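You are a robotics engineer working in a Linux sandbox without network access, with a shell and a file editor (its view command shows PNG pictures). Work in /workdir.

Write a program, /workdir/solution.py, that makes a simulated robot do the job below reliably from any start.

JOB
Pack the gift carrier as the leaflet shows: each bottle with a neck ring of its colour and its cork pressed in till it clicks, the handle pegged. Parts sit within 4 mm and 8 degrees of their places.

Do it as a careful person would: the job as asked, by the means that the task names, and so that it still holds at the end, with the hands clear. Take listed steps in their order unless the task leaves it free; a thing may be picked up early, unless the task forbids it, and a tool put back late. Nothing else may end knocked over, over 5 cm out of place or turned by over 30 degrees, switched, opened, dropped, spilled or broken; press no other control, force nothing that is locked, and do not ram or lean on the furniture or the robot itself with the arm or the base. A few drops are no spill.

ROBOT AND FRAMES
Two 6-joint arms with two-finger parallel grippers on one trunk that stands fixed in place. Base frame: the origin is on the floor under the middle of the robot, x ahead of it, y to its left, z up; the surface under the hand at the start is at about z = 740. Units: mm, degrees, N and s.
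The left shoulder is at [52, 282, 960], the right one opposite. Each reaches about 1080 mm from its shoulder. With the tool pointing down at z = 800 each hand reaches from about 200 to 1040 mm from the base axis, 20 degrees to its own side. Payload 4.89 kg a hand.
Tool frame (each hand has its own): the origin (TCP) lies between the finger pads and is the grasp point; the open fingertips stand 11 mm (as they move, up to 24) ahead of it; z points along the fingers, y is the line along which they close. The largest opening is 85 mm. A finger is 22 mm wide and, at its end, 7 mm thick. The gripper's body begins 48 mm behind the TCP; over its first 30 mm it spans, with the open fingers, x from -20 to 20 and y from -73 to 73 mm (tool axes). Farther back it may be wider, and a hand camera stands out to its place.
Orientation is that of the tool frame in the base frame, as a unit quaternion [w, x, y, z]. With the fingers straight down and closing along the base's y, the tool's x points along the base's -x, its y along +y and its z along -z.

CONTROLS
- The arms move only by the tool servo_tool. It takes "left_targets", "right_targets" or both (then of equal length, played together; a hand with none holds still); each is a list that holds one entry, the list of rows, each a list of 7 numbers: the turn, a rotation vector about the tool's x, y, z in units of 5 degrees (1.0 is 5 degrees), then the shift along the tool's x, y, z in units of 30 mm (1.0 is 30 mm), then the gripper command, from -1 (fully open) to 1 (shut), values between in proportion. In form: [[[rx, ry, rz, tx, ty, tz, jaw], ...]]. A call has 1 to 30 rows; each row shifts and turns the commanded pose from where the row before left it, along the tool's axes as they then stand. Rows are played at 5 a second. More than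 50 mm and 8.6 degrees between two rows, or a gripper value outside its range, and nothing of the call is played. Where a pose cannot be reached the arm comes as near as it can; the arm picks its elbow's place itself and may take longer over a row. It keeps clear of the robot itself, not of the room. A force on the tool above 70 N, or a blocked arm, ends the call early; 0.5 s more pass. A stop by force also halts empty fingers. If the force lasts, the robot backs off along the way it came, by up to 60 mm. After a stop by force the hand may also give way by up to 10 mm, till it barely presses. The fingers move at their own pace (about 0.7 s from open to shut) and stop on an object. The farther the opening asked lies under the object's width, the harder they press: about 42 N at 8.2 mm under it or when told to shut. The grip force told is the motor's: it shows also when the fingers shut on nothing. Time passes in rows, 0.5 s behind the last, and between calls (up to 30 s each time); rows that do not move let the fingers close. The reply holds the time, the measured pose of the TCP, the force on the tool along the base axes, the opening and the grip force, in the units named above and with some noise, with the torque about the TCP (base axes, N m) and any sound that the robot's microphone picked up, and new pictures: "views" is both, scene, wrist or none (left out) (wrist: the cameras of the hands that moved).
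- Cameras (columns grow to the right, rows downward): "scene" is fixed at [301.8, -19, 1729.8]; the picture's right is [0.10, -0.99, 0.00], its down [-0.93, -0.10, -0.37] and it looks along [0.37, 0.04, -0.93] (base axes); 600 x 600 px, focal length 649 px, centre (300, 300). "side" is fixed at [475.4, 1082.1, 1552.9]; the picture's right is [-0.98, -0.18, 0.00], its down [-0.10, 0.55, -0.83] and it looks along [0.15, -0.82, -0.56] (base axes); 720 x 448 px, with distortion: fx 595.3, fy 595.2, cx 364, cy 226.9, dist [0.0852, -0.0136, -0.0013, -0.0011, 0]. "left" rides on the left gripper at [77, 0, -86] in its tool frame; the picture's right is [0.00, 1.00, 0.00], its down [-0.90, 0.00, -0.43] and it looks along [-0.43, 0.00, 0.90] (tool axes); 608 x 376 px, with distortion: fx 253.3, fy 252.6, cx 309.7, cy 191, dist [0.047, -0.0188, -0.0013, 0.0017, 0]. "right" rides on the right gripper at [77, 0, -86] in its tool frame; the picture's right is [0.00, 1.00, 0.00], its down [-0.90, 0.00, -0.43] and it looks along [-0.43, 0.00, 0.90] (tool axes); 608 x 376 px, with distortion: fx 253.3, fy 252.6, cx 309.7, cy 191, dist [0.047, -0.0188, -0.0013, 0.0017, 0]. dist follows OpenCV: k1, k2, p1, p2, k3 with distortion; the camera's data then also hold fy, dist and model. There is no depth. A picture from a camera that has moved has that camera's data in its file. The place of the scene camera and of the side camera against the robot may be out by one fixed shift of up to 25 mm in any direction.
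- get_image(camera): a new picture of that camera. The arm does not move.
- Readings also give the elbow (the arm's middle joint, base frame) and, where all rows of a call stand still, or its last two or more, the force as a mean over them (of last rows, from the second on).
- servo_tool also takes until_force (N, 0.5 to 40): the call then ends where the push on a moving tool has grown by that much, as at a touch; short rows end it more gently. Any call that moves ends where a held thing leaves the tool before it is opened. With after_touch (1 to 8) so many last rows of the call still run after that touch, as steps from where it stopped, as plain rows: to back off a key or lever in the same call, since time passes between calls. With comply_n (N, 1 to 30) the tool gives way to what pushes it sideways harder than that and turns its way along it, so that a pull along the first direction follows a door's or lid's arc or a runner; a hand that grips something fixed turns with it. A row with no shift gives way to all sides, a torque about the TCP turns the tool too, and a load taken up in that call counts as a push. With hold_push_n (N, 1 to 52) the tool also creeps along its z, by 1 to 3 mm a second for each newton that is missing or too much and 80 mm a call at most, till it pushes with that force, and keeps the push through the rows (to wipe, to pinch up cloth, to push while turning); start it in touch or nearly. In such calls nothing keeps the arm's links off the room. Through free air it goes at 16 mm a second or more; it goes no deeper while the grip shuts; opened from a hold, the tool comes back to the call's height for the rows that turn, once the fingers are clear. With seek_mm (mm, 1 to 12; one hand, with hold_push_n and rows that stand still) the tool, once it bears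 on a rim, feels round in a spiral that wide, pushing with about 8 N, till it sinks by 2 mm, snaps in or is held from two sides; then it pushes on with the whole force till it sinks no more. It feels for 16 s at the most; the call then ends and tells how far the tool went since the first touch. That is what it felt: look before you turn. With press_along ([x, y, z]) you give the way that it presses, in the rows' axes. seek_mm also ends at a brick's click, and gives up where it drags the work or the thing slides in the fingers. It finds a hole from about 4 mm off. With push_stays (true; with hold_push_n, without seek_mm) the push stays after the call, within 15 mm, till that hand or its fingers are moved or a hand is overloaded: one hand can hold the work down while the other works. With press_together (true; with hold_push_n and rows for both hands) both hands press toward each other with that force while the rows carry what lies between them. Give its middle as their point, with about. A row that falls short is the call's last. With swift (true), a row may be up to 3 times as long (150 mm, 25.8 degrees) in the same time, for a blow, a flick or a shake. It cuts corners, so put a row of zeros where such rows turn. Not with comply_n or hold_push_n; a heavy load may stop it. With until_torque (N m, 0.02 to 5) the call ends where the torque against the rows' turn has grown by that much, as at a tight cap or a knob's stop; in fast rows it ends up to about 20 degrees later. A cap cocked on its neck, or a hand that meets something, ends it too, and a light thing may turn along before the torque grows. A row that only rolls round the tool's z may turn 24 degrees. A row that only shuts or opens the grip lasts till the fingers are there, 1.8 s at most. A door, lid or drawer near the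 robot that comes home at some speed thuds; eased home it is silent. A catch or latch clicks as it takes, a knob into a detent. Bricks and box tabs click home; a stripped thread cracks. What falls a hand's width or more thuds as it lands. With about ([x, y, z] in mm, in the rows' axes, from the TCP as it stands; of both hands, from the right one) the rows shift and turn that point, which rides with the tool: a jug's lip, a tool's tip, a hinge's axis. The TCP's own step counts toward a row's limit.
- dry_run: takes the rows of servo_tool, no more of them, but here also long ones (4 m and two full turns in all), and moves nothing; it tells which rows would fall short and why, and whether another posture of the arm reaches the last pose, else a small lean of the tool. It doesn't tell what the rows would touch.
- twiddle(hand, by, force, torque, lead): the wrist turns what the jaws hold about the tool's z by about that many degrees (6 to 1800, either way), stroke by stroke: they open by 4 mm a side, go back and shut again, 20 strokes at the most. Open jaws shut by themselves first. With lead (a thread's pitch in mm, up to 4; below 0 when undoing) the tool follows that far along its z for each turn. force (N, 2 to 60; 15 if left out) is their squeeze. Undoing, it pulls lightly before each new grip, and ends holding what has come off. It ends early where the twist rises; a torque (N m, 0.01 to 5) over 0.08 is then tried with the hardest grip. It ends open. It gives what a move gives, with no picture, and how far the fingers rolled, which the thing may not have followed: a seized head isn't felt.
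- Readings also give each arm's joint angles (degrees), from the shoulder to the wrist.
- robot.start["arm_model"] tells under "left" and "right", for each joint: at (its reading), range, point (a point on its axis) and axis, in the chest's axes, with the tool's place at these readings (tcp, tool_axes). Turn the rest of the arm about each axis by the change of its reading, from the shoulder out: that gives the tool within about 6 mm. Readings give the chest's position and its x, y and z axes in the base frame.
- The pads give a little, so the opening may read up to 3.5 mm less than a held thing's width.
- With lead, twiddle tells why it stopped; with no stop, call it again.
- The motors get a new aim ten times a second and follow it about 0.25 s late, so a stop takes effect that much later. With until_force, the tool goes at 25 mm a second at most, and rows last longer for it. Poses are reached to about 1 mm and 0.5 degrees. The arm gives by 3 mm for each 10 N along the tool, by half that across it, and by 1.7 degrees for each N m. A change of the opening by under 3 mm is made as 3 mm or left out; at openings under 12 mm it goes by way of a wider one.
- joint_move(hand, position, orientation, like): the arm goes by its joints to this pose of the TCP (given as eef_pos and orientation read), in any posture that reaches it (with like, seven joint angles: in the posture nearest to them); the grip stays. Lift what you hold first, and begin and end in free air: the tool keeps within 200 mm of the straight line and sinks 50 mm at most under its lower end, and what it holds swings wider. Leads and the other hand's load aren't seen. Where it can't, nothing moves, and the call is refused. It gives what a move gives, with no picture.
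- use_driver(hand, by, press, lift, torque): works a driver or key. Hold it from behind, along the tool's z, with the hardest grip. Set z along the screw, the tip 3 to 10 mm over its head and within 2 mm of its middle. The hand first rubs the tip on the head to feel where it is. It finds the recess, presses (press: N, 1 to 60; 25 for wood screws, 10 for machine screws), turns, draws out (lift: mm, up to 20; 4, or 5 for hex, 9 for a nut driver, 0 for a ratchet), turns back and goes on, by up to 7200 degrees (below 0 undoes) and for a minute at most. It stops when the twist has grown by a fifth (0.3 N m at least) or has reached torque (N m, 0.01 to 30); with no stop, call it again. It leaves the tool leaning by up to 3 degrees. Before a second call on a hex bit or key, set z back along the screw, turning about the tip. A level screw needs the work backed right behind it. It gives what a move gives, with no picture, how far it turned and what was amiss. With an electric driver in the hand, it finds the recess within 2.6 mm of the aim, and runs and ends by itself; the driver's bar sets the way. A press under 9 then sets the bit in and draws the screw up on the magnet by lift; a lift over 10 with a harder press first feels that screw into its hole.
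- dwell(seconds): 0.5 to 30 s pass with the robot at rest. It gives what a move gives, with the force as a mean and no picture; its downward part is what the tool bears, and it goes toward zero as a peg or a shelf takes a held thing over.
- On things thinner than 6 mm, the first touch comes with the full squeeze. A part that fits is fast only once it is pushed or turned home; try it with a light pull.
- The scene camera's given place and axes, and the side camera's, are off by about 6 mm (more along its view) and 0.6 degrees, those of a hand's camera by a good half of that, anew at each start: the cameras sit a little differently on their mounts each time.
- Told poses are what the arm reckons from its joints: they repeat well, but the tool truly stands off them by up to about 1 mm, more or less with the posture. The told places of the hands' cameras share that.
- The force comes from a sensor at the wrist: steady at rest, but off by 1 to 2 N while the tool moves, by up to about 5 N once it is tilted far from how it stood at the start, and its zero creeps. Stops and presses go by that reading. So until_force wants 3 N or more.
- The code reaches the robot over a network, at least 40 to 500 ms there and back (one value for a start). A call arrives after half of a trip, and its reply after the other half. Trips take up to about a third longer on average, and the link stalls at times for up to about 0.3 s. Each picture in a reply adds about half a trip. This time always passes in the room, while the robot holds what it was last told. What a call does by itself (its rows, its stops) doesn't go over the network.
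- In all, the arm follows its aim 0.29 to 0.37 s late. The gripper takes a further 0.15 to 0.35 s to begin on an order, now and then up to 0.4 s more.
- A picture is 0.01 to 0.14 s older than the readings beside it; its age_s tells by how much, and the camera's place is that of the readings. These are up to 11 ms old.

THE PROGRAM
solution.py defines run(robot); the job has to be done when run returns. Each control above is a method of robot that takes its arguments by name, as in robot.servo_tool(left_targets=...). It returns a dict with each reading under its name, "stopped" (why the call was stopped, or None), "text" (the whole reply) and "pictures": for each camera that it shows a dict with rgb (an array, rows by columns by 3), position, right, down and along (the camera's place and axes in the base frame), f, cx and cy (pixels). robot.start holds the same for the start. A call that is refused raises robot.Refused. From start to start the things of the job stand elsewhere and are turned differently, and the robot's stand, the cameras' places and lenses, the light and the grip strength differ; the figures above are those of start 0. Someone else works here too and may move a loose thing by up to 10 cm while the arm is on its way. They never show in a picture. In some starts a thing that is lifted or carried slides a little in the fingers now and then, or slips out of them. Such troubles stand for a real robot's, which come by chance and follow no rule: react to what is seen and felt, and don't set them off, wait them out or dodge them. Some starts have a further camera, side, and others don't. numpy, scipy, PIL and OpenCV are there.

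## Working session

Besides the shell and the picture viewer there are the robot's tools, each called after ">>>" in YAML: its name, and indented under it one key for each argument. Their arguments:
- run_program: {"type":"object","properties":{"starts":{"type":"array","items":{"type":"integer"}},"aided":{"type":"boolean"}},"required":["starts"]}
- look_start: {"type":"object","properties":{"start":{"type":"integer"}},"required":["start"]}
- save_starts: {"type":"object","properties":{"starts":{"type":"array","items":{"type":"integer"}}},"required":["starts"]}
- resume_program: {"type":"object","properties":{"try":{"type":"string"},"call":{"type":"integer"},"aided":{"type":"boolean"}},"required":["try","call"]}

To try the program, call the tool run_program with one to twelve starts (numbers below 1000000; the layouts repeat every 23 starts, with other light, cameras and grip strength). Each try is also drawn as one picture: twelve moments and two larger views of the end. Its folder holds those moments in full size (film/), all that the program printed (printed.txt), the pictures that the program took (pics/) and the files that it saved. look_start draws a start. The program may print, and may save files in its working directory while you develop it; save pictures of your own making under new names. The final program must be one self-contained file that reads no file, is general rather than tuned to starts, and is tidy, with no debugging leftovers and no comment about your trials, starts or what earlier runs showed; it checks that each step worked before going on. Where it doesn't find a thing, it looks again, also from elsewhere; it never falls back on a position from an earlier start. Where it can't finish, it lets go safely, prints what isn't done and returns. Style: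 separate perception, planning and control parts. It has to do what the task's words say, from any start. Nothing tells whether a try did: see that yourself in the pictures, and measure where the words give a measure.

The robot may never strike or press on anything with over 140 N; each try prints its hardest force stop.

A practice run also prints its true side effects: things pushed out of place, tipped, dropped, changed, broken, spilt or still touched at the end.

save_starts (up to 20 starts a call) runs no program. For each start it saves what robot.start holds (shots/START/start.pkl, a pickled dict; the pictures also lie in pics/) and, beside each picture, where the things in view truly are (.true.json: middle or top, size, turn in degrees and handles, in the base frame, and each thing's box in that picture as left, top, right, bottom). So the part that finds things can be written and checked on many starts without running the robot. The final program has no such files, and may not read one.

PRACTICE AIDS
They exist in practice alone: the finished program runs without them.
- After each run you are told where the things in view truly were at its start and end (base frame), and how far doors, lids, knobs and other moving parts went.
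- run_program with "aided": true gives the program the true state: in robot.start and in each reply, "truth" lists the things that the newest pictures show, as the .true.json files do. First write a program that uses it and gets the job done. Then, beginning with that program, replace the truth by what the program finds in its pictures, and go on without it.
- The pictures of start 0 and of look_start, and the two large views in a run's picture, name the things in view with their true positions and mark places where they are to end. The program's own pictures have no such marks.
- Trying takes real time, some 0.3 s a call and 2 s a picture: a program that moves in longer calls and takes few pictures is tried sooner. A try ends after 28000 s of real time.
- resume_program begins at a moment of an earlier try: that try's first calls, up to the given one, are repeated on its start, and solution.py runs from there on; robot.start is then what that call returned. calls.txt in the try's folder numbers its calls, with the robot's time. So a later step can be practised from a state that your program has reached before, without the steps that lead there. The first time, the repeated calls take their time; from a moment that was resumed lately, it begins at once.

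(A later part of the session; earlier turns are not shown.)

```bash
cd /workdir && cat src/c_perception.py
```

```text
# ======================================================================================
# Perception
# ======================================================================================

CAMERA_MOUNT = shift(77, 0, -86) @ turn("y", -25.5) @ turn("z", 90)

# Least warmth (log red over blue, against the table's) and range of hue (0 yellow to 1 red).
COLOURS = {"yellow": (0.5, -0.3, 0.34), "brass": (0.5, 0.05, 0.48), "light wood": (0.5, 0.27, 0.56),
           "dark wood": (0.36, 0.42, 0.76), "wood": (0.4, 0.27, 0.76), "red": (0.28, 0.72, 1.8),
           "paper": (0.17, -0.2, 1.0)}

# How far a pose may be off before it is fitted: shifts along and turns about x, y and z.
ON_TABLE = (8, 8, 0.3, 0.05, 0.05, 8)
ON_TABLE_NEAR = (5, 5, 0.7, 0.1, 0.1, 3)
SEATED = (0.7, 0.7, 0.15, 0.3, 0.1, 0.3)
HELD = (0.5, 0.3, 0.25, 0.15, 0.15, 0.15)
SLID = (6, 0.3, 8, 0.15, 5, 0.15)


class Camera:
    """A hand camera: its lens, and its true place on the tool as far as it is known."""

    def __init__(self, picture):
        self.mount = CAMERA_MOUNT
        self.focal = np.array([picture["f"], picture.get("fy", picture["f"])], float)
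        self.centre = np.array([picture["cx"], picture["cy"]], float) - 0.5
        self.size = picture["rgb"].shape[1::-1]
        matrix = np.array([[self.focal[0], 0, self.centre[0]], [0, self.focal[1], self.centre[1]], [0, 0, 1]])
        distortion = np.array(picture.get("dist", np.zeros(5)), float)
        self.maps = cv2.initUndistortRectifyMap(matrix, distortion, None, matrix, self.size, cv2.CV_32FC1)
        self.outside = np.any([(m < 1) | (m > size - 2) for m, size in zip(self.maps, self.size)], axis=0)

    def pixels(self, points):
        return points[..., :2] / np.maximum(points[..., 2:], 1.0) * self.focal + self.centre

    def silhouette(self, bodies, frame):
        """The pixels that these bodies cover when they have this pose in the camera's frame."""
        mask = np.zeros(self.size[::-1], np.uint8)
        for body in bodies:
            corners = apply(frame, body.corners)
            front, back = corners[corners[:, 2] > 15], corners[corners[:, 2] <= 15]
            if len(front):
                way = back[None] - front[:, None]
                cuts = front[:, None] + way * (15 - front[:, None, 2:]) / way[..., 2:]
                outline = np.round(4 * self.pixels(np.vstack([front, cuts.reshape(-1, 3)]))).astype(np.int32)
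                cv2.fillConvexPoly(mask, cv2.convexHull(outline), 1, shift=2)
        return mask > 0


def grown(mask, pixels):
    disc = cv2.getStructuringElement(cv2.MORPH_ELLIPSE, (2 * pixels + 1, 2 * pixels + 1))
    return cv2.dilate(mask.astype(np.uint8), disc) > 0


class View:
    """One picture of a hand camera, freed of distortion, with the tool's pose and opening."""

    def __init__(self, camera, rgb, tool, width):
        self.camera, self.tool, self.gripper = camera, tool, gripper_shape(round(min(width, 86.0), 1))
        straight = cv2.remap(rgb.astype(np.float32), *camera.maps, cv2.INTER_CUBIC, borderMode=cv2.BORDER_REPLICATE)
        self.image = cv2.GaussianBlur(straight, (0, 0), 0.7).clip(0)

    @property
    def pose(self):
        return self.tool @ self.camera.mount

    def project(self, points):
        return self.camera.pixels(apply(inverse(self.pose), points))

    def silhouette(self, things):
        masks = [self.camera.silhouette(thing.kind.shape.bodies, inverse(self.pose) @ thing.pose) for thing in things]
        return np.any(masks, axis=0) if masks else np.zeros_like(self.camera.outside)

    @cached_property
    def blind(self):
        fingers = self.camera.silhouette(self.gripper.bodies, inverse(self.camera.mount))
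        return grown(fingers, 4) | self.camera.outside

    def free(self, things):
        """The pixels that neither the fingers nor these things take up."""
        return ~(self.blind | grown(self.silhouette(things), 2))

    @cached_property
    def tones(self):
        """Warmth, hue and brightness of each pixel, measured against the table, which is the coolest large thing."""
        logs = np.log(self.image + 8)
        warmth = logs[..., 0] - logs[..., 2]
        table = ~self.blind & (warmth < np.percentile(warmth[~self.blind], 10) + 0.2)
        logs = logs - np.median(logs[table], axis=0)
        warmth = logs[..., 0] - logs[..., 2]
        return warmth, (logs[..., 0] - logs[..., 1]) / np.maximum(warmth, 0.1), logs[..., 1]

    def evidence(self, colour):
        """Per pixel: 1 where it has this colour, -1 where it is bare table, a little below 0 elsewhere."""
        warmth, hue, brightness = self.tones
        least, low, high = COLOURS[colour]
        match = np.clip((warmth - least) / 0.16 + 0.5, 0, 1) * (hue > low) * (hue < high)
        if colour == "paper":
            match = match * (brightness > -0.5) * (warmth < 0.75)
        bare = np.clip((0.28 - warmth) / 0.12, 0, 1)
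        return (match - (1 - match) * (0.3 + 0.7 * bare)).astype(np.float32)

    def edges(self, thing, others):
        """The edge points of the thing, and their directions, that nothing hides; in the base frame."""
        frame, eye = thing.pose, self.pose[:3, 3]
        points, directions = thing.kind.shape.edges(apply(inverse(frame), eye))
        points, directions = apply(frame, points), directions @ frame[:3, :3].T
        pixels = self.project(points)
        seen = np.all((pixels > 6) & (pixels < np.array(self.camera.size) - 7), axis=1)
        sight = unit(thing.middle - eye)
        blockers = [(self.gripper, self.tool, 1.0)]
        for other in others:
            aside = np.linalg.norm(np.cross(other.middle - eye, sight))
            if other is not thing and aside < other.kind.shape.radius + thing.kind.shape.radius:
                blockers.append((other.kind.shape, other.pose, -0.35))
        for shape, place, margin in blockers:
            local = inverse(place)
            seen[seen] = ~shape.hides(apply(local, points[seen]), apply(local, eye), margin)
        return points[seen], directions[seen]

    def match(self, points, directions, reach):
        """For edge points in the camera's frame: the nearest edge in the picture, its normal and its weight."""
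        start = self.camera.pixels(points)
        along = self.camera.pixels(points + 0.5 * directions) - start
        long_enough, along = np.linalg.norm(along, axis=1) > 0.04, unit(along)
        normals = along[:, ::-1] * (-1, 1)
        steps = np.arange(-reach - 1, reach + 1.01, 0.25)
        profile = 0
        for beside in (-1, 0, 1):
            spots = ((start + beside * along)[:, None] + steps[:, None] * normals[:, None]).astype(np.float32)
            profile = profile + cv2.remap(self.image, spots, None, cv2.INTER_CUBIC, borderMode=cv2.BORDER_REPLICATE) / 3
        slope = np.linalg.norm(profile[:, 4:] - profile[:, :-4], axis=2)
        before, here, after, steps = slope[:, :-4], slope[:, 2:-2], slope[:, 4:], steps[4:-4]
        peaks = here * ((here >= slope[:, 1:-3]) & (here > slope[:, 3:-1]) & (here > 4))
        best = np.arange(len(points)), np.argmax(np.sqrt(peaks) * np.exp(-0.5 * (steps / reach) ** 2), axis=1)
        bend = np.minimum(before[best] - 2 * here[best] + after[best], -1e-6)
        offsets = steps[best[1]] + np.clip(0.25 * (before[best] - after[best]) / bend, -0.3, 0.3)
        return start + offsets[:, None] * normals, normals, np.minimum(peaks[best] / 16, 1) * long_enough


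# ---- Fitting models to the edges in pictures ----

@dataclass
class Sighting:
    """Edge points seen in a view. place(values) is their frame in the camera's; it depends on these unknowns."""
    view: View
    points: np.ndarray
    directions: np.ndarray
    place: object
    unknowns: list

    def match(self, values, reach):
        frame = self.place(values)
        self.targets, self.normals, self.weights = self.view.match(
            apply(frame, self.points), self.directions @ frame[:3, :3].T, reach)

    def errors(self, values):
        return ((self.view.camera.pixels(apply(self.place(values), self.points)) - self.targets) * self.normals).sum(1)


def support(sightings, values):
    """How well the edge points lie on edges of the pictures, from 0 to 1."""
    shares = [np.zeros(3)]
    for sighting in sightings:
        sighting.match(values, 2.0)
        shares.append(sighting.weights * np.exp(-(sighting.errors(values) / 0.8) ** 2))
    return float(np.concatenate(shares).mean())


def adjust(sightings, sigmas, reaches, start=None):
    """Robust least squares over the unknowns; the edges are sought anew within each of the reaches (pixels)."""
    sigmas = np.asarray(sigmas, float)
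    values = np.zeros(len(sigmas)) if start is None else np.array(start, float)
    for reach in reaches:
        slopes = []
        for sighting in sightings:
            sighting.match(values, reach)
            errors = sighting.errors(values)
            trials = values + 0.01 * np.eye(len(values))[sighting.unknowns]
            slopes.append(np.stack([(sighting.errors(trial) - errors) / 0.01 for trial in trials], axis=1))
        for _ in range(3):
            normal, gradient = np.diag(sigmas ** -2), values / sigmas ** 2
            for sighting, slope in zip(sightings, slopes):
                errors = sighting.errors(values)
                weights = sighting.weights / (1 + (3 * errors / reach) ** 2) ** 2
                normal[np.ix_(sighting.unknowns, sighting.unknowns)] += slope.T @ (slope * weights[:, None])
                gradient[sighting.unknowns] += slope.T @ (weights * errors)
            values = values - np.linalg.solve(normal, gradient)
    return values


def fit(group, views, others, sigmas, reaches=(3, 2, 1.5), axes=None, starts=(None,)):
    """Moves the first thing of a group, which holds the others, onto its edges. Returns the support."""
    thing = group[0]
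    pivot = pose(thing.middle) if axes is None else axes
    sightings = []
    for view, member in itertools.product(views, group):
        points, directions = view.edges(member, others + group)
        if len(points) >= 4:
            sightings.append(Sighting(view, apply(inverse(pivot), points), directions @ pivot[:3, :3],
                                      lambda values, seen=inverse(view.pose) @ pivot: seen @ nudge(values), list(range(6))))
    results = [adjust(sightings, sigmas, reaches, start) for start in starts]
    supports = [support(sightings, values) for values in results]
    thing.put(pivot @ nudge(results[int(np.argmax(supports))]) @ inverse(pivot) @ thing.pose, thing.holder)
    return max(supports)


def finger_sighting(view, first):
    """The edges of the pads, for the six unknowns of the camera's mount from this one on."""
    shape, mount = view.gripper, view.camera.mount
    return Sighting(view, shape.points, shape.directions,
                    lambda values: inverse(mount @ nudge(values[first:first + 6])), list(range(first, first + 6)))


def seat_camera(views):
    """Finds roughly where a camera sits on its tool, from the fingers in its pictures."""
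    sightings = [finger_sighting(view, 0) for view in views]
    starts = itertools.product(range(-8, 9, 2), range(-8, 9, 2), range(-12, 13, 4), [0], [0], [0])
    results = [adjust(sightings, (6, 6, 9, 0.01, 0.01, 0.01), (4, 2), start) for start in starts]
    camera = views[0].camera
    camera.mount = camera.mount @ nudge(max(results, key=lambda values: support(sightings, values)))


def calibrate(views, marks, things):
    """Refines the cameras' mounts and the poses of the marks, which are things on the table, all together."""
    cameras = list(dict.fromkeys(view.camera for view in views))
    sigmas = [1.5, 1.5, 1.5, 0.5, 0.5, 0.5] * len(cameras) + list(ON_TABLE) * len(marks)
    sightings = []
    for view in views:
        own, jitter = 6 * cameras.index(view.camera), len(sigmas)
        sigmas += [0.4, 0.4, 0.4, 0.04, 0.04, 0.04]
        sightings.append(finger_sighting(view, own))
        for index, mark in enumerate(marks, len(cameras)):
            points, directions = view.edges(mark, things)
            blocks = [slice(first, first + 6) for first in (own, jitter, 6 * index)]

            def place(values, eye=view.pose, middle=pose(mark.middle), blocks=blocks):
                return inverse(eye @ nudge(values[blocks[0]] + values[blocks[1]])) @ middle @ nudge(values[blocks[2]])

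            if len(points) >= 20:
                unknowns = [i for block in blocks for i in range(block.start, block.stop)]
                sightings.append(Sighting(view, points - mark.middle, directions, place, unknowns))
    values = adjust(sightings, sigmas, (4, 3, 2, 1.5, 1.5)).reshape(-1, 6)
    for camera, change in zip(cameras, values):
        camera.mount = camera.mount @ nudge(change)
    for mark, change in zip(marks, values[len(cameras):]):
        mark.put(pose(mark.middle) @ nudge(change) @ pose(-mark.middle) @ mark.pose)


# ---- Finding things by colour and outline ----

def coloured_bodies(kind):
    """The bodies that show the kind's colour: the shank of a cork does not."""
    return kind.shape.bodies[1:] if kind is CORK else kind.shape.bodies


def cross_sections(group, cell):
    """Level cuts through a group that stands at the origin, as (height, picture with rows along y)."""
    placed = [(body, member.pose) for member in group for body in coloured_bodies(member.kind)]
    corners = np.vstack([apply(frame, body.corners) for body, frame in placed])
    half = int(np.hypot(corners[:, 0], corners[:, 1]).max() / cell) + 6
    xs, ys = np.meshgrid(*[cell * np.arange(-half, half + 1)] * 2)
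    low, high = corners[:, 2].min(), corners[:, 2].max()
    for share in (0.1, 0.9) if high - low < 15 else (0.05, 0.25, 0.55, 0.85):
        points = np.stack([xs, ys, np.full(xs.shape, low + share * (high - low))], axis=-1)
        distance = np.min([body.distance(apply(inverse(frame), points)) for body, frame in placed], axis=0)
        yield points[0, 0, 2], np.clip(0.5 - distance / cell, 0, 1).astype(np.float32)


def level_grid(cell):
    """Points at table height over all the area that the hands can work in, in rows along y."""
    return np.stack(np.broadcast_arrays(*np.meshgrid(np.arange(150, 1250, cell), np.arange(-750, 750, cell)), TABLE), axis=-1)


def fused(views, pictures, masks, points):
    """What the pictures, one for each view, show at these points on average; only where the masks allow."""
    total = sum(cv2.remap(np.dstack([picture * mask, mask]).astype(np.float32),
                          view.project(points).astype(np.float32), None, cv2.INTER_LINEAR)
                for view, picture, mask in zip(views, pictures, masks))
    return total[..., 0] / (total[..., 1] + 0.3)


def table_top(views):
    """The room over the table, as a body: the hull of the largest bare patch."""
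    points = level_grid(5.0)
    bare = fused(views, [view.tones[0] < 0.15 for view in views], [~view.blind for view in views], points) > 0.4
    labels = ndimage.label(ndimage.binary_opening(bare, iterations=2))[0]
    patch = points[labels == 1 + np.argmax(np.bincount(labels[bare], minlength=2)[1:])]
    outline = patch[ConvexHull(patch[:, :2]).vertices]
    return Convex(np.vstack([outline - 500 * UP, outline + 500 * UP]))


def likely_poses(group, views, known, table, count):
    """The poses on the table at which the group's cross sections match the colours seen best."""
    thing, rest = group[0], group[0].pose
    radius = thing.kind.shape.radius
    cell = 2.0 if radius < 30 else 2.5 if radius < 150 else 6.0
    points, layers = level_grid(cell), []
    pictures, masks = [view.evidence(thing.colour) for view in views], [view.free(known) for view in views]
    for height, section in cross_sections(group, cell):
        band = cv2.dilate(section, cv2.getStructuringElement(cv2.MORPH_ELLIPSE, (9, 9))) - section
        layers.append((fused(views, pictures, masks, points + height * UP),
                       section / section.sum() - 0.5 * band / band.sum()))
    best, best_yaw = np.full(points.shape[:2], -np.inf), np.zeros(points.shape[:2])
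    for yaw in thing.kind.yaws(rest, np.clip(300 / radius, 4, 20)):
        score = 0
        for seen, kernel in layers:
            spin = cv2.getRotationMatrix2D(((len(kernel) - 1) / 2,) * 2, -yaw, 1)
            score = score + cv2.filter2D(seen, -1, cv2.warpAffine(kernel, spin, kernel.shape),
                                         borderType=cv2.BORDER_CONSTANT) / len(layers)
        best_yaw[score > best] = yaw
        best = np.maximum(best, score)
    peaks = (best == ndimage.maximum_filter(best, int(radius / cell) | 1)) & (best > 0.1)
    peaks[peaks] = table.distance(points[peaks]) < -15 - radius / 4
    order = np.argsort(-best[peaks])[:count]
    return [pose(point) @ turn("z", yaw) @ rest for point, yaw in zip(points[peaks][order], best_yaw[peaks][order])]


def agreement(group, views, others):
    """How well the group's outline fits its colour in the pictures (0 to 1), and in how many it shows."""
    total, seen = 0.0, 0.0
    for view in views:
        inside = np.any([view.camera.silhouette(coloured_bodies(member.kind), inverse(view.pose) @ member.pose)
                         for member in group], axis=0)
        if inside.any():
            free = view.free([other for other in others if other not in group])
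            band = grown(inside, 5) & ~grown(view.silhouette(group), 1) & free
            evidence = view.evidence(group[0].colour)
            share = (inside & free).sum() / inside.sum()
            if share > 0.2 and band.any():
                total += share * ((evidence[inside & free].mean() + 1) / 2 - evidence[band].clip(0).mean())
                seen += share
    return total / max(seen, 1e-6), seen


# ---- The scene ----

INVENTORY = [(LEAFLET, 1), (CARRIER, 1), (BOARD, 1), (RACK, 1), (BOTTLE, 2), (BAR, 1), (RING, 2), (CORK, 4), (PEG, 2)]
LEAST_AGREEMENT, LEAST_MERIT, SURE_MERIT = 0.42, 0.45, 0.85


class Scene:
    """All the things of the job, and the means to find them and to keep their poses true."""

    def __init__(self):
        self.inventory = [Thing(kind, colour) for kind, count in INVENTORY for colour in kind.colours
                          for _ in range(count)]
        self.carrier, self.rack = self.of(CARRIER)[0], self.of(RACK)[0]
        self.table, self.last_seen = None, None
        self.inventory += [Thing(kind, "dark wood", seat, self.rack)
                           for kind, seat in zip((LOWER_DIVIDER, UPPER_DIVIDER), RACK_SEATS)]

    @property
    def things(self):
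        return [thing for thing in self.inventory if thing.is_found]

    @property
    def missing(self):
        return [thing for thing in self.inventory if thing.seat is None]

    def of(self, kind):
        return [thing for thing in self.inventory if thing.kind is kind]

    def without(self, *left_out):
        return [thing for thing in self.things if thing not in left_out]

    def group(self, thing):
        """The thing with the dividers that stand in it."""
        return [thing] + [other for other in self.inventory if other.holder is thing is self.rack]

    def search(self, views, wanted=None):
        """Looks in the views for the things that are missing, the large ones first."""
        for _, alike in itertools.groupby(wanted or self.missing, lambda thing: (thing.kind, thing.colour)):
            alike = list(alike)
            for _, frame in self.candidates(self.group(alike[0]), views, len(alike) + 1):
                if alike:
                    alike[0].put(frame)
                    match, seen = agreement(self.group(alike[0]), views, self.things)
                    if match > LEAST_AGREEMENT and seen > 0.7:
                        alike.pop(0)
                    else:
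                        alike[0].seat = None

    def candidates(self, group, views, count):
        """Fitted poses on the table for the group's first thing, as (merit, pose), the most convincing first."""
        thing, known, found = group[0], self.things, []
        for rest in thing.kind.rests:
            thing.put(rest)
            for frame in likely_poses(group, views, known, self.table, count):
                thing.put(frame)
                if thing.kind is LEAFLET:
                    starts = itertools.product((-12, 0, 12, 24), (-20, 0, 20), [0], [0], [0], [0])
                    fit(group, views, known, (30, 30) + ON_TABLE[2:], (8, 5, 3, 2), starts=starts)
                edges = fit(group, views, known, ON_TABLE, (5, 3, 2, 1.5))
                found.append((agreement(group, views, known)[0] + 0.6 * edges, thing.pose))
        thing.seat = None
        return sorted(found, key=lambda entry: -entry[0])

    def first_survey(self, views):
        """Calibrates the cameras on the fingers, the carrier and the board, and finds everything else."""
        for camera in dict.fromkeys(view.camera for view in views):
            seat_camera([view for view in views if view.camera is camera][:2])
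        self.table = table_top(views)
        self.search(views, self.missing[:3])
        marks = [thing for thing in self.things if thing.kind is not LEAFLET]
        for _ in range(2):
            calibrate(views, marks, self.things)
        self.search(views)

    def tell_dividers_apart(self, views):
        """Decides which of the dividers in the rack has its slot upward. Returns how clear the case is."""
        dividers, merits = self.group(self.rack)[1:], []
        for seats in (RACK_SEATS, RACK_SEATS[::-1]):
            for divider, seat in zip(dividers, seats):
                divider.seat = seat
            edges = sum(fit([divider], views, self.things, (1.5, 1.5, 0.15, 0.3, 0.3, 0.5)) for divider in dividers)
            merits.append((edges, [divider.seat for divider in dividers]))
        for divider, seat in zip(dividers, max(merits, key=lambda merit: merit[0])[1]):
            divider.seat = seat
        return abs(merits[0][0] - merits[1][0])

    def locate(self, thing, view):
        """Fits a thing that stands on the table anew, also if it has been moved. Returns whether it shows."""
        group, old = self.group(thing), thing.pose
        sigmas = ON_TABLE_NEAR if thing is self.carrier else ON_TABLE
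        edges = fit(group, [view], self.things, sigmas, (5, 3, 2, 1.5))
        if thing is self.carrier and edges < 0.62:
            starts = itertools.product((-4, 4), (-4, 4), [0], [0], [0], (-7, 0, 7))
            fit(group, [view], self.things, ON_TABLE, (6, 4, 2), starts=[None, *starts])
            edges = fit(group, [view], self.things, sigmas)
        merit, frame = agreement(group, [view], self.things)[0] + 0.6 * edges, thing.pose
        if edges < 0.45 if thing is self.carrier else merit < SURE_MERIT:
            thing.seat = None
            for other_merit, other in self.candidates(group, [view], 2):
                if other_merit > merit + 0.15 and separation(old, other)[0] < 200:
                    merit, frame = other_merit, other
        turned = frame @ thing.kind.symmetries() if thing.kind is not BOARD else [frame]
        thing.put(min(turned, key=lambda choice: separation(old, choice)[1]))
        self.edges, self.match = edges, (merit, 0)
        return merit > LEAST_MERIT or edges > 0.5

    def refit(self, thing, view):
        """Fits a thing anew, after what it sits in. Returns whether that which stands on the table shows."""
        if thing.holder is None:
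            return self.locate(thing, view)
        if not self.refit(thing.holder, view):
            return False
        self.edges = fit([thing], [view], self.things, SEATED, (2.5, 2, 1.5), thing.pose @ pose(thing.kind.shape.middle))
        return True

    def review(self, view):
        """Forgets the place of each thing on the table that this view shows to be gone, and seeks it in the view."""
        for thing in self.things:
            if thing.holder is None and thing.kind is not LEAFLET:
                match, seen = agreement(self.group(thing), [view], self.things)
                near = np.linalg.norm(thing.middle - view.pose[:3, 3]) < 420
                if near and seen > 0.8 and match < 0.2 and not self.locate(thing, view):
                    self.forget(thing)

    def forget(self, thing):
        self.last_seen = thing.middle
        thing.seat, thing.holder = None, None

    def fit_in_hand(self, thing, view):
        """Finds how a thing sits between the fingers. Returns whether it has slid."""
        steady = fit([thing], [view], self.things, HELD, (2.5, 2, 1.5), view.tool)
        seat = thing.seat
        starts = itertools.product((-4, 0, 4), [0], (0, 4, 8), [0], (-5, 0, 5), [0])
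        slid = fit([thing], [view], self.things, SLID, (4, 3, 2, 1.5), view.tool, starts)
        self.slide = (steady, slid, thing.seat @ inverse(seat))
        if slid > steady + 0.2:
            return True
        thing.seat = seat
        return False
```

```bash
cd /workdir && cat src/d_planning.py
```

```text
# ======================================================================================
# Planning
# ======================================================================================

MARGINS = (1.0, 2.5, 5.0, 10.0, 16.0)
CROWDING = (np.inf, 1.0, 0.4, 0.15)
STEEPEST_TILT = 61.0
APPROACH_GAP, RELEASE_GAP = 16.0, 9.0
LOOK_HEIGHT, TRAVEL_HEIGHT = 40.0, 195.0
CEILING, LEAST_SLACK, REGRIP_COST = 1130.0, 3.0, 5.0


class Arm:
    """What one arm can reach with its elbow up, and where its wrist and forearm then are."""
    UPPER, FORE, SIDEWAYS, WRIST, TOOL = 425.0, 392.0, 134.0, 100.0, 242.0

    def __init__(self, side):
        self.side = side
        self.shoulder = np.array([60.0, 420.0 * side, 960.0])
        self.parking = shift(440, 540 * side, 1090) @ DOWN

    def solve(self, tools):
        """For tool poses: how far the arm is from its limits, the last joint's angle, and points along the links."""
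        fingers = tools[..., :3, 2]
        flange = tools[..., :3, 3] - self.TOOL * fingers
        away = flange - self.shoulder
        span = np.maximum(np.hypot(away[..., 0], away[..., 1]), self.SIDEWAYS + 1)
        bearing = np.arctan2(away[..., 1], away[..., 0]) + self.side * np.arcsin(self.SIDEWAYS / span)
        ahead = np.stack([np.cos(bearing), np.sin(bearing), np.zeros_like(bearing)], axis=-1)
        across = np.cross(UP, ahead)
        link = unit(np.cross(fingers, across))
        inner = flange - self.WRIST * link
        wrist = inner + self.side * self.SIDEWAYS * across
        length = np.linalg.norm(wrist - self.shoulder, axis=-1)
        spin = np.degrees(np.arctan2((link * tools[..., :3, 1]).sum(-1), -(link * tools[..., :3, 0]).sum(-1)))
        slack = np.min([self.UPPER + self.FORE - length, length - 220, 3 * (172 - np.abs(spin))], axis=0)
        along = np.minimum((self.UPPER ** 2 - self.FORE ** 2 + length ** 2) / (2 * length), self.UPPER)[..., None]
        outward = unit(wrist - self.shoulder)
        elbow = self.shoulder + along * outward + np.sqrt(self.UPPER ** 2 - along ** 2) * np.cross(outward, across)
        links = [flange, inner, (inner + wrist) / 2] + [wrist + share * (elbow - wrist) for share in (0, 0.2, 0.4, 0.6)]
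        return slack, -spin, np.stack(links, axis=-2)


ARMS = {"left": Arm(1), "right": Arm(-1)}


def surface_points(bodies, spacing):
    """Points all over the bodies' surfaces, their corners among them."""
    clouds = []
    for body in bodies:
        low, high = body.corners.min(axis=0), body.corners.max(axis=0)
        axes = [np.linspace(a, b, int((b - a) / spacing) + 2) for a, b in zip(low, high)]
        points = np.stack(np.meshgrid(*axes), axis=-1).reshape(-1, 3)
        depth = body.distance(points)
        clouds += [body.corners, points[(depth < 0.01) & (depth > -0.7 * spacing)]]
    return np.vstack(clouds).astype(np.float32)


@lru_cache(maxsize=None)
def hand_points(*widths):
    """Points over the whole hand, in the tool frame, at each of these openings."""
    clouds = [surface_points(HAND_FITTINGS, 11.0)]
    for width in widths:
        bodies = gripper_shape(width).bodies
        clouds += [surface_points(bodies[:2], 4.0), surface_points(bodies[2:], 7.5)]
    return np.vstack(clouds)


class Terrain:
    """Height maps of the table with its things, each grown by one of the margins.

    What stands clear of such a map can go straight up from there, or come straight down to there.
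    """
    ORIGIN, SIZE = np.array([100.0, -850.0]), np.array([1300, 1700])

    def __init__(self, things):
        self.maps = [np.full(self.SIZE, TABLE + (1.2 if margin < MARGINS[-1] else margin), np.float32)
                     for margin in MARGINS]
        for thing in things:
            for body in thing.kind.shape.solids:
                self.add(body, thing.pose)
        coarse = cv2.dilate(self.maps[0], np.ones((5, 5)))[2::5, 2::5]
        self.for_links = np.max([cv2.dilate(coarse, cv2.getStructuringElement(cv2.MORPH_ELLIPSE, (size, size))) + drop
                                 for size, drop in ((29, 25), (23, 52), (15, 68))], axis=0)

    def add(self, body, frame):
        normals = body.normals @ frame[:3, :3].T
        corners = apply(frame, body.corners)
        slopes = np.where(np.abs(normals[:, 2]) < 1e-4, -1e-4, normals[:, 2])
        for heights, margin in zip(self.maps, MARGINS):
            low = np.clip(corners[:, :2].min(axis=0) - margin - self.ORIGIN, 0, self.SIZE).astype(int)
            high = np.clip(corners[:, :2].max(axis=0) + margin + 2 - self.ORIGIN, 0, self.SIZE).astype(int)
            spots = np.stack(np.mgrid[low[0]:high[0], low[1]:high[1]], axis=-1) + self.ORIGIN
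            levels = (margin - body.offsets + normals @ frame[:3, 3] - spots @ normals[:, :2].T) / slopes
            top = np.minimum(levels[..., slopes > 0].min(axis=-1), corners[:, 2].max() + margin)
            patch = heights[low[0]:high[0], low[1]:high[1]]
            np.maximum(patch, np.where(top >= levels[..., slopes < 0].max(axis=-1), top, 0), out=patch)

    def cells(self, points, size=1):
        rows, columns = (((points[..., axis] - self.ORIGIN[axis] + 0.5) / size).astype(np.int32)
                         .clip(0, self.SIZE[axis] // size - 1) for axis in (0, 1))
        return rows * (self.SIZE[1] // size) + columns

    def depths(self, frames, points, levels):
        """For each of these margins and each frame: how deep each of the points, which ride with it, lies."""
        frames = frames.astype(np.float32)
        placed = points @ frames[..., :3, :3].swapaxes(-1, -2) + frames[..., None, :3, 3]
        cells = self.cells(placed)
        return [self.maps[level].take(cells) - placed[..., 2] for level in levels]

    def crowding(self, frames, points):
        """A cost for each frame that grows as its points come near things; infinite where they touch."""
        counts = [(depth > 0).sum(axis=-1) for depth in self.depths(frames, points, range(len(CROWDING)))]
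        cost = sum(weight * np.minimum(np.sqrt(count), 8) / 4 for weight, count in zip(CROWDING[1:], counts[1:]))
        return np.where(counts[0] > 0, np.inf, cost)

    def rise(self, frames, points, floor=0.0):
        """How far each frame has to go up till its points are well clear of everything, and this high over the table."""
        lowest = frames[..., 2, 3] + (frames[..., 2, :3].astype(np.float32) @ points.T).min(axis=-1)
        return np.maximum(self.depths(frames, points, [-1])[0].max(axis=-1), TABLE + floor - lowest).clip(0)

    def slack(self, arm, tools):
        """The arm's room to its limits at these poses; below zero also where a link would touch something."""
        slack, _, links = arm.solve(tools)
        clear = (links[..., 2] > self.for_links.take(self.cells(links, 5))).all(axis=-1)
        apart = np.linalg.norm((links - arm.parking[:3, 3] * (1, -1, 1))[..., :2], axis=-1).min(axis=-1) > 230
        return np.where(clear & apart, slack, -1.0)


def raised(frames, heights):
    frames = np.array(frames)
    frames[..., 2, 3] += heights
    return frames


def is_above(a, b):
    """Whether the way from a to b is straight down."""
    return np.linalg.norm(a[:2] - b[:2]) < 0.3


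# ---- Grips, and the legs on which a thing goes from place to place ----

@lru_cache(maxsize=None)
def grips(kind):
    """The tool poses, in the thing's frame, that hold it well, as (cost, pose), the cheapest first."""
    low, high = kind.contact.min(axis=0), kind.contact.max(axis=0)
    middle, size = (low + high) / 2, high - low
    xs = middle[0] + (np.arange(-7.5, 7.6, 2.5) if kind.is_round else np.linspace(-1, 1, 35) * (size[0] / 2 + 1))
    zs = np.arange(max(low[1] - 5, high[1] - 19), high[1] + 1, 1.5 if size[1] < 15 else 3.0)
    wanted = min(size[1] + 1, 16) * (1 if kind.is_round else 2 * PAD_HALF_WIDTH)
    steepest = 150 if len(kind.rests) > 1 else 60
    found = []
    for tilt, x, z in itertools.product(range(-steepest, steepest + 1, 10), xs, zs):
        if abs(tilt) > 90:
            z = 2 * middle[1] - z
        tips = shift(x, 0, z) @ turn("y", tilt) @ DOWN
        on_pad = apply(inverse(tips), np.insert(kind.contact, 1, 0, axis=1))[:, ::2]
        held = on_pad[(np.abs(on_pad[:, 0]) < PAD_HALF_WIDTH - (2.5 if kind.is_round else 0)) & (on_pad[:, 1] < -0.5)]
        hold = (len(held) / wanted) ** (1 if kind.is_round else 0.6)
        if hold > 0.48 and tips_clear(kind, tips):
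            off_middle = abs(held[:, 0].mean()) / 6 if kind.is_round else abs(x) / 150
            found.append((3 * max(0.0, 1 - hold) + 10 * max(0.0, 0.7 - hold) + off_middle + 1.5 * np.sin(np.radians(tilt)) ** 2,
                          tips @ shift(z=-finger_tip(kind.width))))
    return sorted(found, key=lambda grip: grip[0])


def tips_clear(kind, tips):
    """Whether fingertips at this pose on a bottle's neck stay off its shoulder."""
    return kind is not BOTTLE or tips[2, 3] - PAD_HALF_WIDTH * abs(tips[2, 0]) > 96


class Station:
    """A place at which a thing is taken or left, with the tool poses that can do that there.

    way holds the thing's poses on its last stretch, the place itself last; it comes straight down to the first.
    """

    def __init__(self, kind, way, terrain, gap, cost=0.0, holder=None):
        self.kind, self.way, self.terrain, self.gap = kind, np.array(way), terrain, gap
        self.cost, self.holder, self.known = cost, holder, {}
        self.seats = self.way if holder is None else inverse(holder.pose) @ self.way
        self.headroom = max(LOOK_HEIGHT - self.way[0][2, 3] + self.pose[2, 3], 10.0,
                            float(terrain.rise(self.way[0], thing_points(kind))))
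        self.sweep = np.array([between(a, b, share) for a, b in zip(way[:-1], way[1:]) if not is_above(a, b)
                               for share in np.arange(0, 1, 25 / separation(a, b)[0])] + [self.pose])

    @property
    def pose(self):
        return self.way[-1]

    def present_way(self):
        """The way as it lies now that more may be known of the holder."""
        return self.seats if self.holder is None else self.holder.pose @ self.seats

    def stances(self, grip):
        """For each hand that can use this grip here: the cost, the grip as best turned on the thing, and the rise."""
        key = grip.tobytes()
            self.known[key] = self.rate(self.kind.symmetries() @ grip)

    def rate(self, choices):
        tools = self.pose @ choices
        choices = choices[(-tools[:, 2, 2] > np.cos(np.radians(STEEPEST_TILT))) & (np.abs(tools[:, 2, 1]) < 0.2)]
        if not len(choices):
            return {}
        tools, firsts = self.sweep[:, None] @ choices, self.way[0] @ choices
        ends = np.concatenate([tools, [raised(firsts, self.headroom)]])
        slacks = {name: self.terrain.slack(arm, ends).min(axis=0) for name, arm in ARMS.items()}
        near = np.max(list(slacks.values()), axis=0) > LEAST_SLACK
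        if not near.any():
            return {}
        choices, tools, firsts, width = choices[near], tools[:, near], firsts[near], self.kind.width
        costs = self.terrain.crowding(tools[-1], hand_points(width, width + self.gap))
        costs += self.terrain.crowding(tools[:-1], hand_points(width)).max(axis=0, initial=0)
        costs += 1.5 * (1 - tools[-1, :, 2, 2] ** 2) - 0.5 * tools[-1, :, 2, 0]
        lows = np.maximum(self.terrain.rise(firsts, hand_points(width, width + self.gap)), self.headroom)
        highs = np.maximum(lows, self.terrain.rise(self.way[0], thing_points(self.kind), TRAVEL_HEIGHT))
        rated = {}
        for name, arm in ARMS.items():
            low, high = (np.minimum(slacks[name][near], self.terrain.slack(arm, raised(firsts, rises)))
                         for rises in (lows, highs))
            totals = np.where(low > LEAST_SLACK, costs + 0.5 + 3 * (1 - np.clip((low + high) / 100, -0.3, 1)) ** 2, np.inf)
            best = np.argmin(totals)
            if totals[best] < np.inf:
                rated[name] = totals[best], choices[best], (highs if high[best] > LEAST_SLACK else lows)[best]
        return rated


@lru_cache(maxsize=None)
def thing_points(kind):
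    return surface_points(kind.shape.solids, 6.0)


@dataclass
class Leg:
    """One hand carries the thing with one grip, given as it is turned on the thing at either end."""
    cost: float
    hand: str
    start: Station
    end: Station
    take: np.ndarray
    leave: np.ndarray
    lift: float


def best_leg(start, end, limit=np.inf):
    best = None
    for grip_cost, grip in grips(start.kind):
        if grip_cost >= limit:
            break
        takes = start.stances(grip)
        for hand, (leave_cost, leave, _) in (end.stances(grip) if takes else {}).items():
            if hand in takes:
                take_cost, take, lift = takes[hand]
                if grip_cost + take_cost + leave_cost < limit:
                    limit = grip_cost + take_cost + leave_cost
                    best = Leg(limit, hand, start, end, take, leave, lift)
    return best


def plan_legs(start, goals, stops):
    """The cheapest chain of legs from the start to one of the goals, by way of the stops if need be."""
    best, limit = None, np.inf
    chains = {start: (0.0, [])}
    for _ in range(3):
        for (station, (cost, legs)), goal in itertools.product(chains.items(), goals):
            leg = best_leg(station, goal, limit - cost - goal.cost)
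            if leg:
                best, limit = legs + [leg], cost + leg.cost + goal.cost
        longer = {}
        for station, (cost, legs) in chains.items():
            for stop in stops() if limit > cost + REGRIP_COST + 2 else ():
                leg = best_leg(station, stop, min(limit, longer.get(stop, (np.inf,))[0]) - cost - stop.cost - 2)
                if leg:
                    longer[stop] = (cost + leg.cost + stop.cost, legs + [leg])
        chains = longer
    return best


def stopping_places(thing, scene, terrain):
    """Free places at which the thing can be set down to take it anew, with another grip or the other hand."""
    kind, stations = thing.kind, []
    for board in [other for other in scene.things if other.kind is BOARD and kind in (CORK, PEG)]:
        for x, y in CORK_HOLES if kind is CORK else PEG_HOLES:
            seat = board.pose @ shift(x, y, BOARD_TOP - kind.contact[0, 1] + 0.5)
            if terrain.depths(seat, thing_points(kind), [0])[0].max() < 20:
                stations.append(Station(kind, ways_in(kind, seat)[0], terrain, RELEASE_GAP, REGRIP_COST, board))
    if kind in (LOWER_DIVIDER, UPPER_DIVIDER):
        slots = [scene.rack.pose @ seat for seat in RACK_SEATS]
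        return [Station(kind, [raised(slot, 20), slot], terrain, RELEASE_GAP, REGRIP_COST, scene.rack) for slot in slots
                if all(separation(slot, other.pose)[0] > 20 for other in scene.group(scene.rack) if other is not thing)]
    room = ndimage.distance_transform_edt(terrain.maps[0][::10, ::10] < TABLE + 3) * 10
    spots = np.stack(np.indices(room.shape), axis=-1) * 10.0 + terrain.ORIGIN
    farthest = np.max([np.linalg.norm(spots - arm.shoulder[:2], axis=-1) for arm in ARMS.values()], axis=0)
    merit = np.minimum(room - kind.shape.radius, 90) - 0.6 * np.abs(farthest - 680)
    edge = -scene.table.distance(np.insert(spots, 2, TABLE, axis=-1))
    merit[np.minimum(room, edge - 50) < kind.shape.radius * (0.4 if kind is BOTTLE else 1) + 22] = -np.inf
    for _ in range(3):
        spot = spots[np.unravel_index(np.argmax(merit), merit.shape)]
        if merit.max() > -np.inf:
            for rest in kind.rests[:2]:
                unsteady = 3.0 if rest is kind.rests[0] and kind in (CORK, PEG) else 0.0
                stations += [Station(kind, [shift(*spot, TABLE + height) @ turn("z", yaw) @ rest for height in (12, 0)],
                                     terrain, RELEASE_GAP, REGRIP_COST + unsteady) for yaw in kind.yaws(rest, 60)]
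        merit[np.linalg.norm(spots - spot, axis=-1) < 110] = -np.inf
    return stations


# ---- Routes through free air ----

def stretch(arm, a, b):
    """Closely spaced poses from a to b; the tool turns about the vertical the way that its last joint allows."""
    swing = wrap(heading(b[:3, 1]) - heading(a[:3, 1]))
    spins = arm.solve(np.array([a, b]))[1]
    bearings = [heading(frame[:3, 3] - arm.shoulder) for frame in (a, b)]
    swing += 360 * np.round((spins[1] - spins[0] + bearings[1] - bearings[0] - swing) / 360)
    rest = rotation_vector(inverse(a) @ turn("z", -swing) @ b)
    count = int(max(np.linalg.norm(b[:3, 3] - a[:3, 3]) / 8, abs(swing) / 3, np.linalg.norm(rest) / 2)) + 2
    shares = np.linspace(0, 1, count)[:, None]
    frames = np.tile(np.eye(4), (count, 1, 1))
    frames[:, :3, 3] = a[:3, 3] + shares * (b[:3, 3] - a[:3, 3])
    frames[:, :3, :3] = (Rotation.from_rotvec(shares * swing * UP, degrees=True).as_matrix() @ a[:3, :3]
                         @ Rotation.from_rotvec(shares * rest, degrees=True).as_matrix())
    return frames


def waypoints(arm, lows):
    """Ways between two poses to choose from: level ones, the lowest first, and then ones with a bend."""
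    for level in np.arange(780, CEILING, 20):
        yield [raised(frame, max(0.0, level - frame[2, 3])) for frame in lows]
    direct, chance = stretch(arm, *lows), np.random.default_rng(0)
    for _ in range(300):
        via = direct[int(chance.uniform(0.0, 1.0) * len(direct))].copy()
        via[:3, 3] += chance.uniform(0, 0.3) * (arm.shoulder - via[:3, 3]) + chance.uniform(-80, 80, 3)
        via[2, 3] = chance.uniform(min(frame[2, 3] for frame in lows), CEILING)
        first, last = (raised(frame, max(0.0, chance.uniform(-150, 150))) for frame in lows)
        yield [first, via, last]


def plan_route(arm, start, end, points, terrain):
    """Stretches that lead up from the start, over everything, and down to the end; None if there is no such way."""
    least = min(LEAST_SLACK, *arm.solve(np.array([start, end]))[0]) - 1
    for floor in (TRAVEL_HEIGHT, 135.0, 90.0, 50.0, 0.0):
        lows = [raised(frame, terrain.rise(frame, points, floor) + 0.1) for frame in (start, end)]
        for way in waypoints(arm, lows) if arm.solve(np.array(lows))[0].min() >= least else ():
            route = [stretch(arm, a, b) for a, b in zip([start] + way, way + [end])]
            high = np.concatenate(route[1:-1])
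            if (terrain.slack(arm, high).min() >= least and np.abs(np.diff(arm.solve(high)[1])).max() < 40
                    and terrain.rise(high, points, floor).max() <= 0):
                return [frames for frames in route if max(separation(frames[0], frames[-1])) > 0.5]
    return None


# ---- What the leaflet shows ----

PACKING_ORDER = (LOWER_DIVIDER, UPPER_DIVIDER, BOTTLE, RING, CORK, BAR, PEG)
BOTTLE_CELLS = {"red": [(-CELL, CELL), (CELL, -CELL)], "yellow": [(CELL, CELL), (-CELL, -CELL)]}
ENTRY_HEIGHTS = {LOWER_DIVIDER: 43.0, UPPER_DIVIDER: 58.0, BOTTLE: 60.0, RING: 37.0, CORK: 20.0, PEG: 22.0}
RING_SEAT, CORK_SEAT = shift(z=89.5), shift(z=106)
BAR_SEAT = shift(z=152.6)
PEG_SEATS = [shift(66 * side, 0, -4.5) for side in SIDES]


def ways_in(kind, seat):
    """The last stretches on which a thing can reach its seat, as lists of the poses at which to look and go on."""
    if kind is LOWER_DIVIDER:
        return [[raised(seat @ turn("z", 18 * side), 130), raised(seat, ENTRY_HEIGHTS[kind]), seat] for side in SIDES]
    if kind is BAR:
        return [[seat @ shift(side * distance) for distance in (144, 127, 38, 21, 0)] for side in SIDES]
    return [[raised(seat, ENTRY_HEIGHTS[kind]), seat]]


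def is_packed(thing):
    return isinstance(thing.holder, Thing) and (thing.holder.kind is CARRIER or is_packed(thing.holder))


def open_seats(thing, scene):
    """The places that the leaflet shows for this part and that are still free, as (holder, seat on it)."""
    carrier, bottles = scene.carrier, scene.of(BOTTLE)
    seats = {LOWER_DIVIDER: [(carrier, shift(z=CARRIER_FLOOR))],
             UPPER_DIVIDER: [(carrier, shift(z=CARRIER_FLOOR) @ turn("z", 90))],
             BOTTLE: [(carrier, shift(x, y, CARRIER_FLOOR)) for x, y in BOTTLE_CELLS.get(thing.colour, ())],
             RING: [(bottle, RING_SEAT) for bottle in bottles if bottle.colour == thing.colour],
             CORK: [(bottle, CORK_SEAT) for bottle in bottles],
             BAR: [(carrier, BAR_SEAT)],
             PEG: [(scene.of(BAR)[0], seat) for seat in PEG_SEATS]}[thing.kind]
    taken = [other.pose for other in scene.of(thing.kind) if is_packed(other)]
    return [(holder, seat) for holder, seat in seats
            if all(separation(holder.pose @ seat, frame)[0] > 20 for frame in taken)]


def goals_for(thing, scene, terrain):
    return [Station(thing.kind, way, terrain, RELEASE_GAP, holder=holder)
            for holder, seat in open_seats(thing, scene) for way in ways_in(thing.kind, holder.pose @ seat)]


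def plan_packing(thing, scene):
    """The legs that bring a part from where it is to one of its places in the carrier; None if there are none."""
    terrain = Terrain(scene.without(thing))
    start = Station(thing.kind, [thing.pose], terrain, APPROACH_GAP)
    return plan_legs(start, goals_for(thing, scene, terrain), lru_cache(lambda: stopping_places(thing, scene, terrain)))


def plan_leaving(thing, scene, may_pack=True):
    """For a part in a hand, gripped as it is: the leg to its place in the carrier, or else to a stopping place."""
    terrain, hand, legs = Terrain(scene.without(thing)), thing.holder.name, []
    for station in (goals_for(thing, scene, terrain) if may_pack else []) + stopping_places(thing, scene, terrain):
        for cost, leave, _ in filter(None, [station.stances(inverse(thing.seat)).get(hand)]):
            legs.append(Leg(cost + 3 * station.cost, hand, None, station, inverse(thing.seat), leave, 0.0))
    return min(legs, key=lambda leg: leg.cost, default=None)
```

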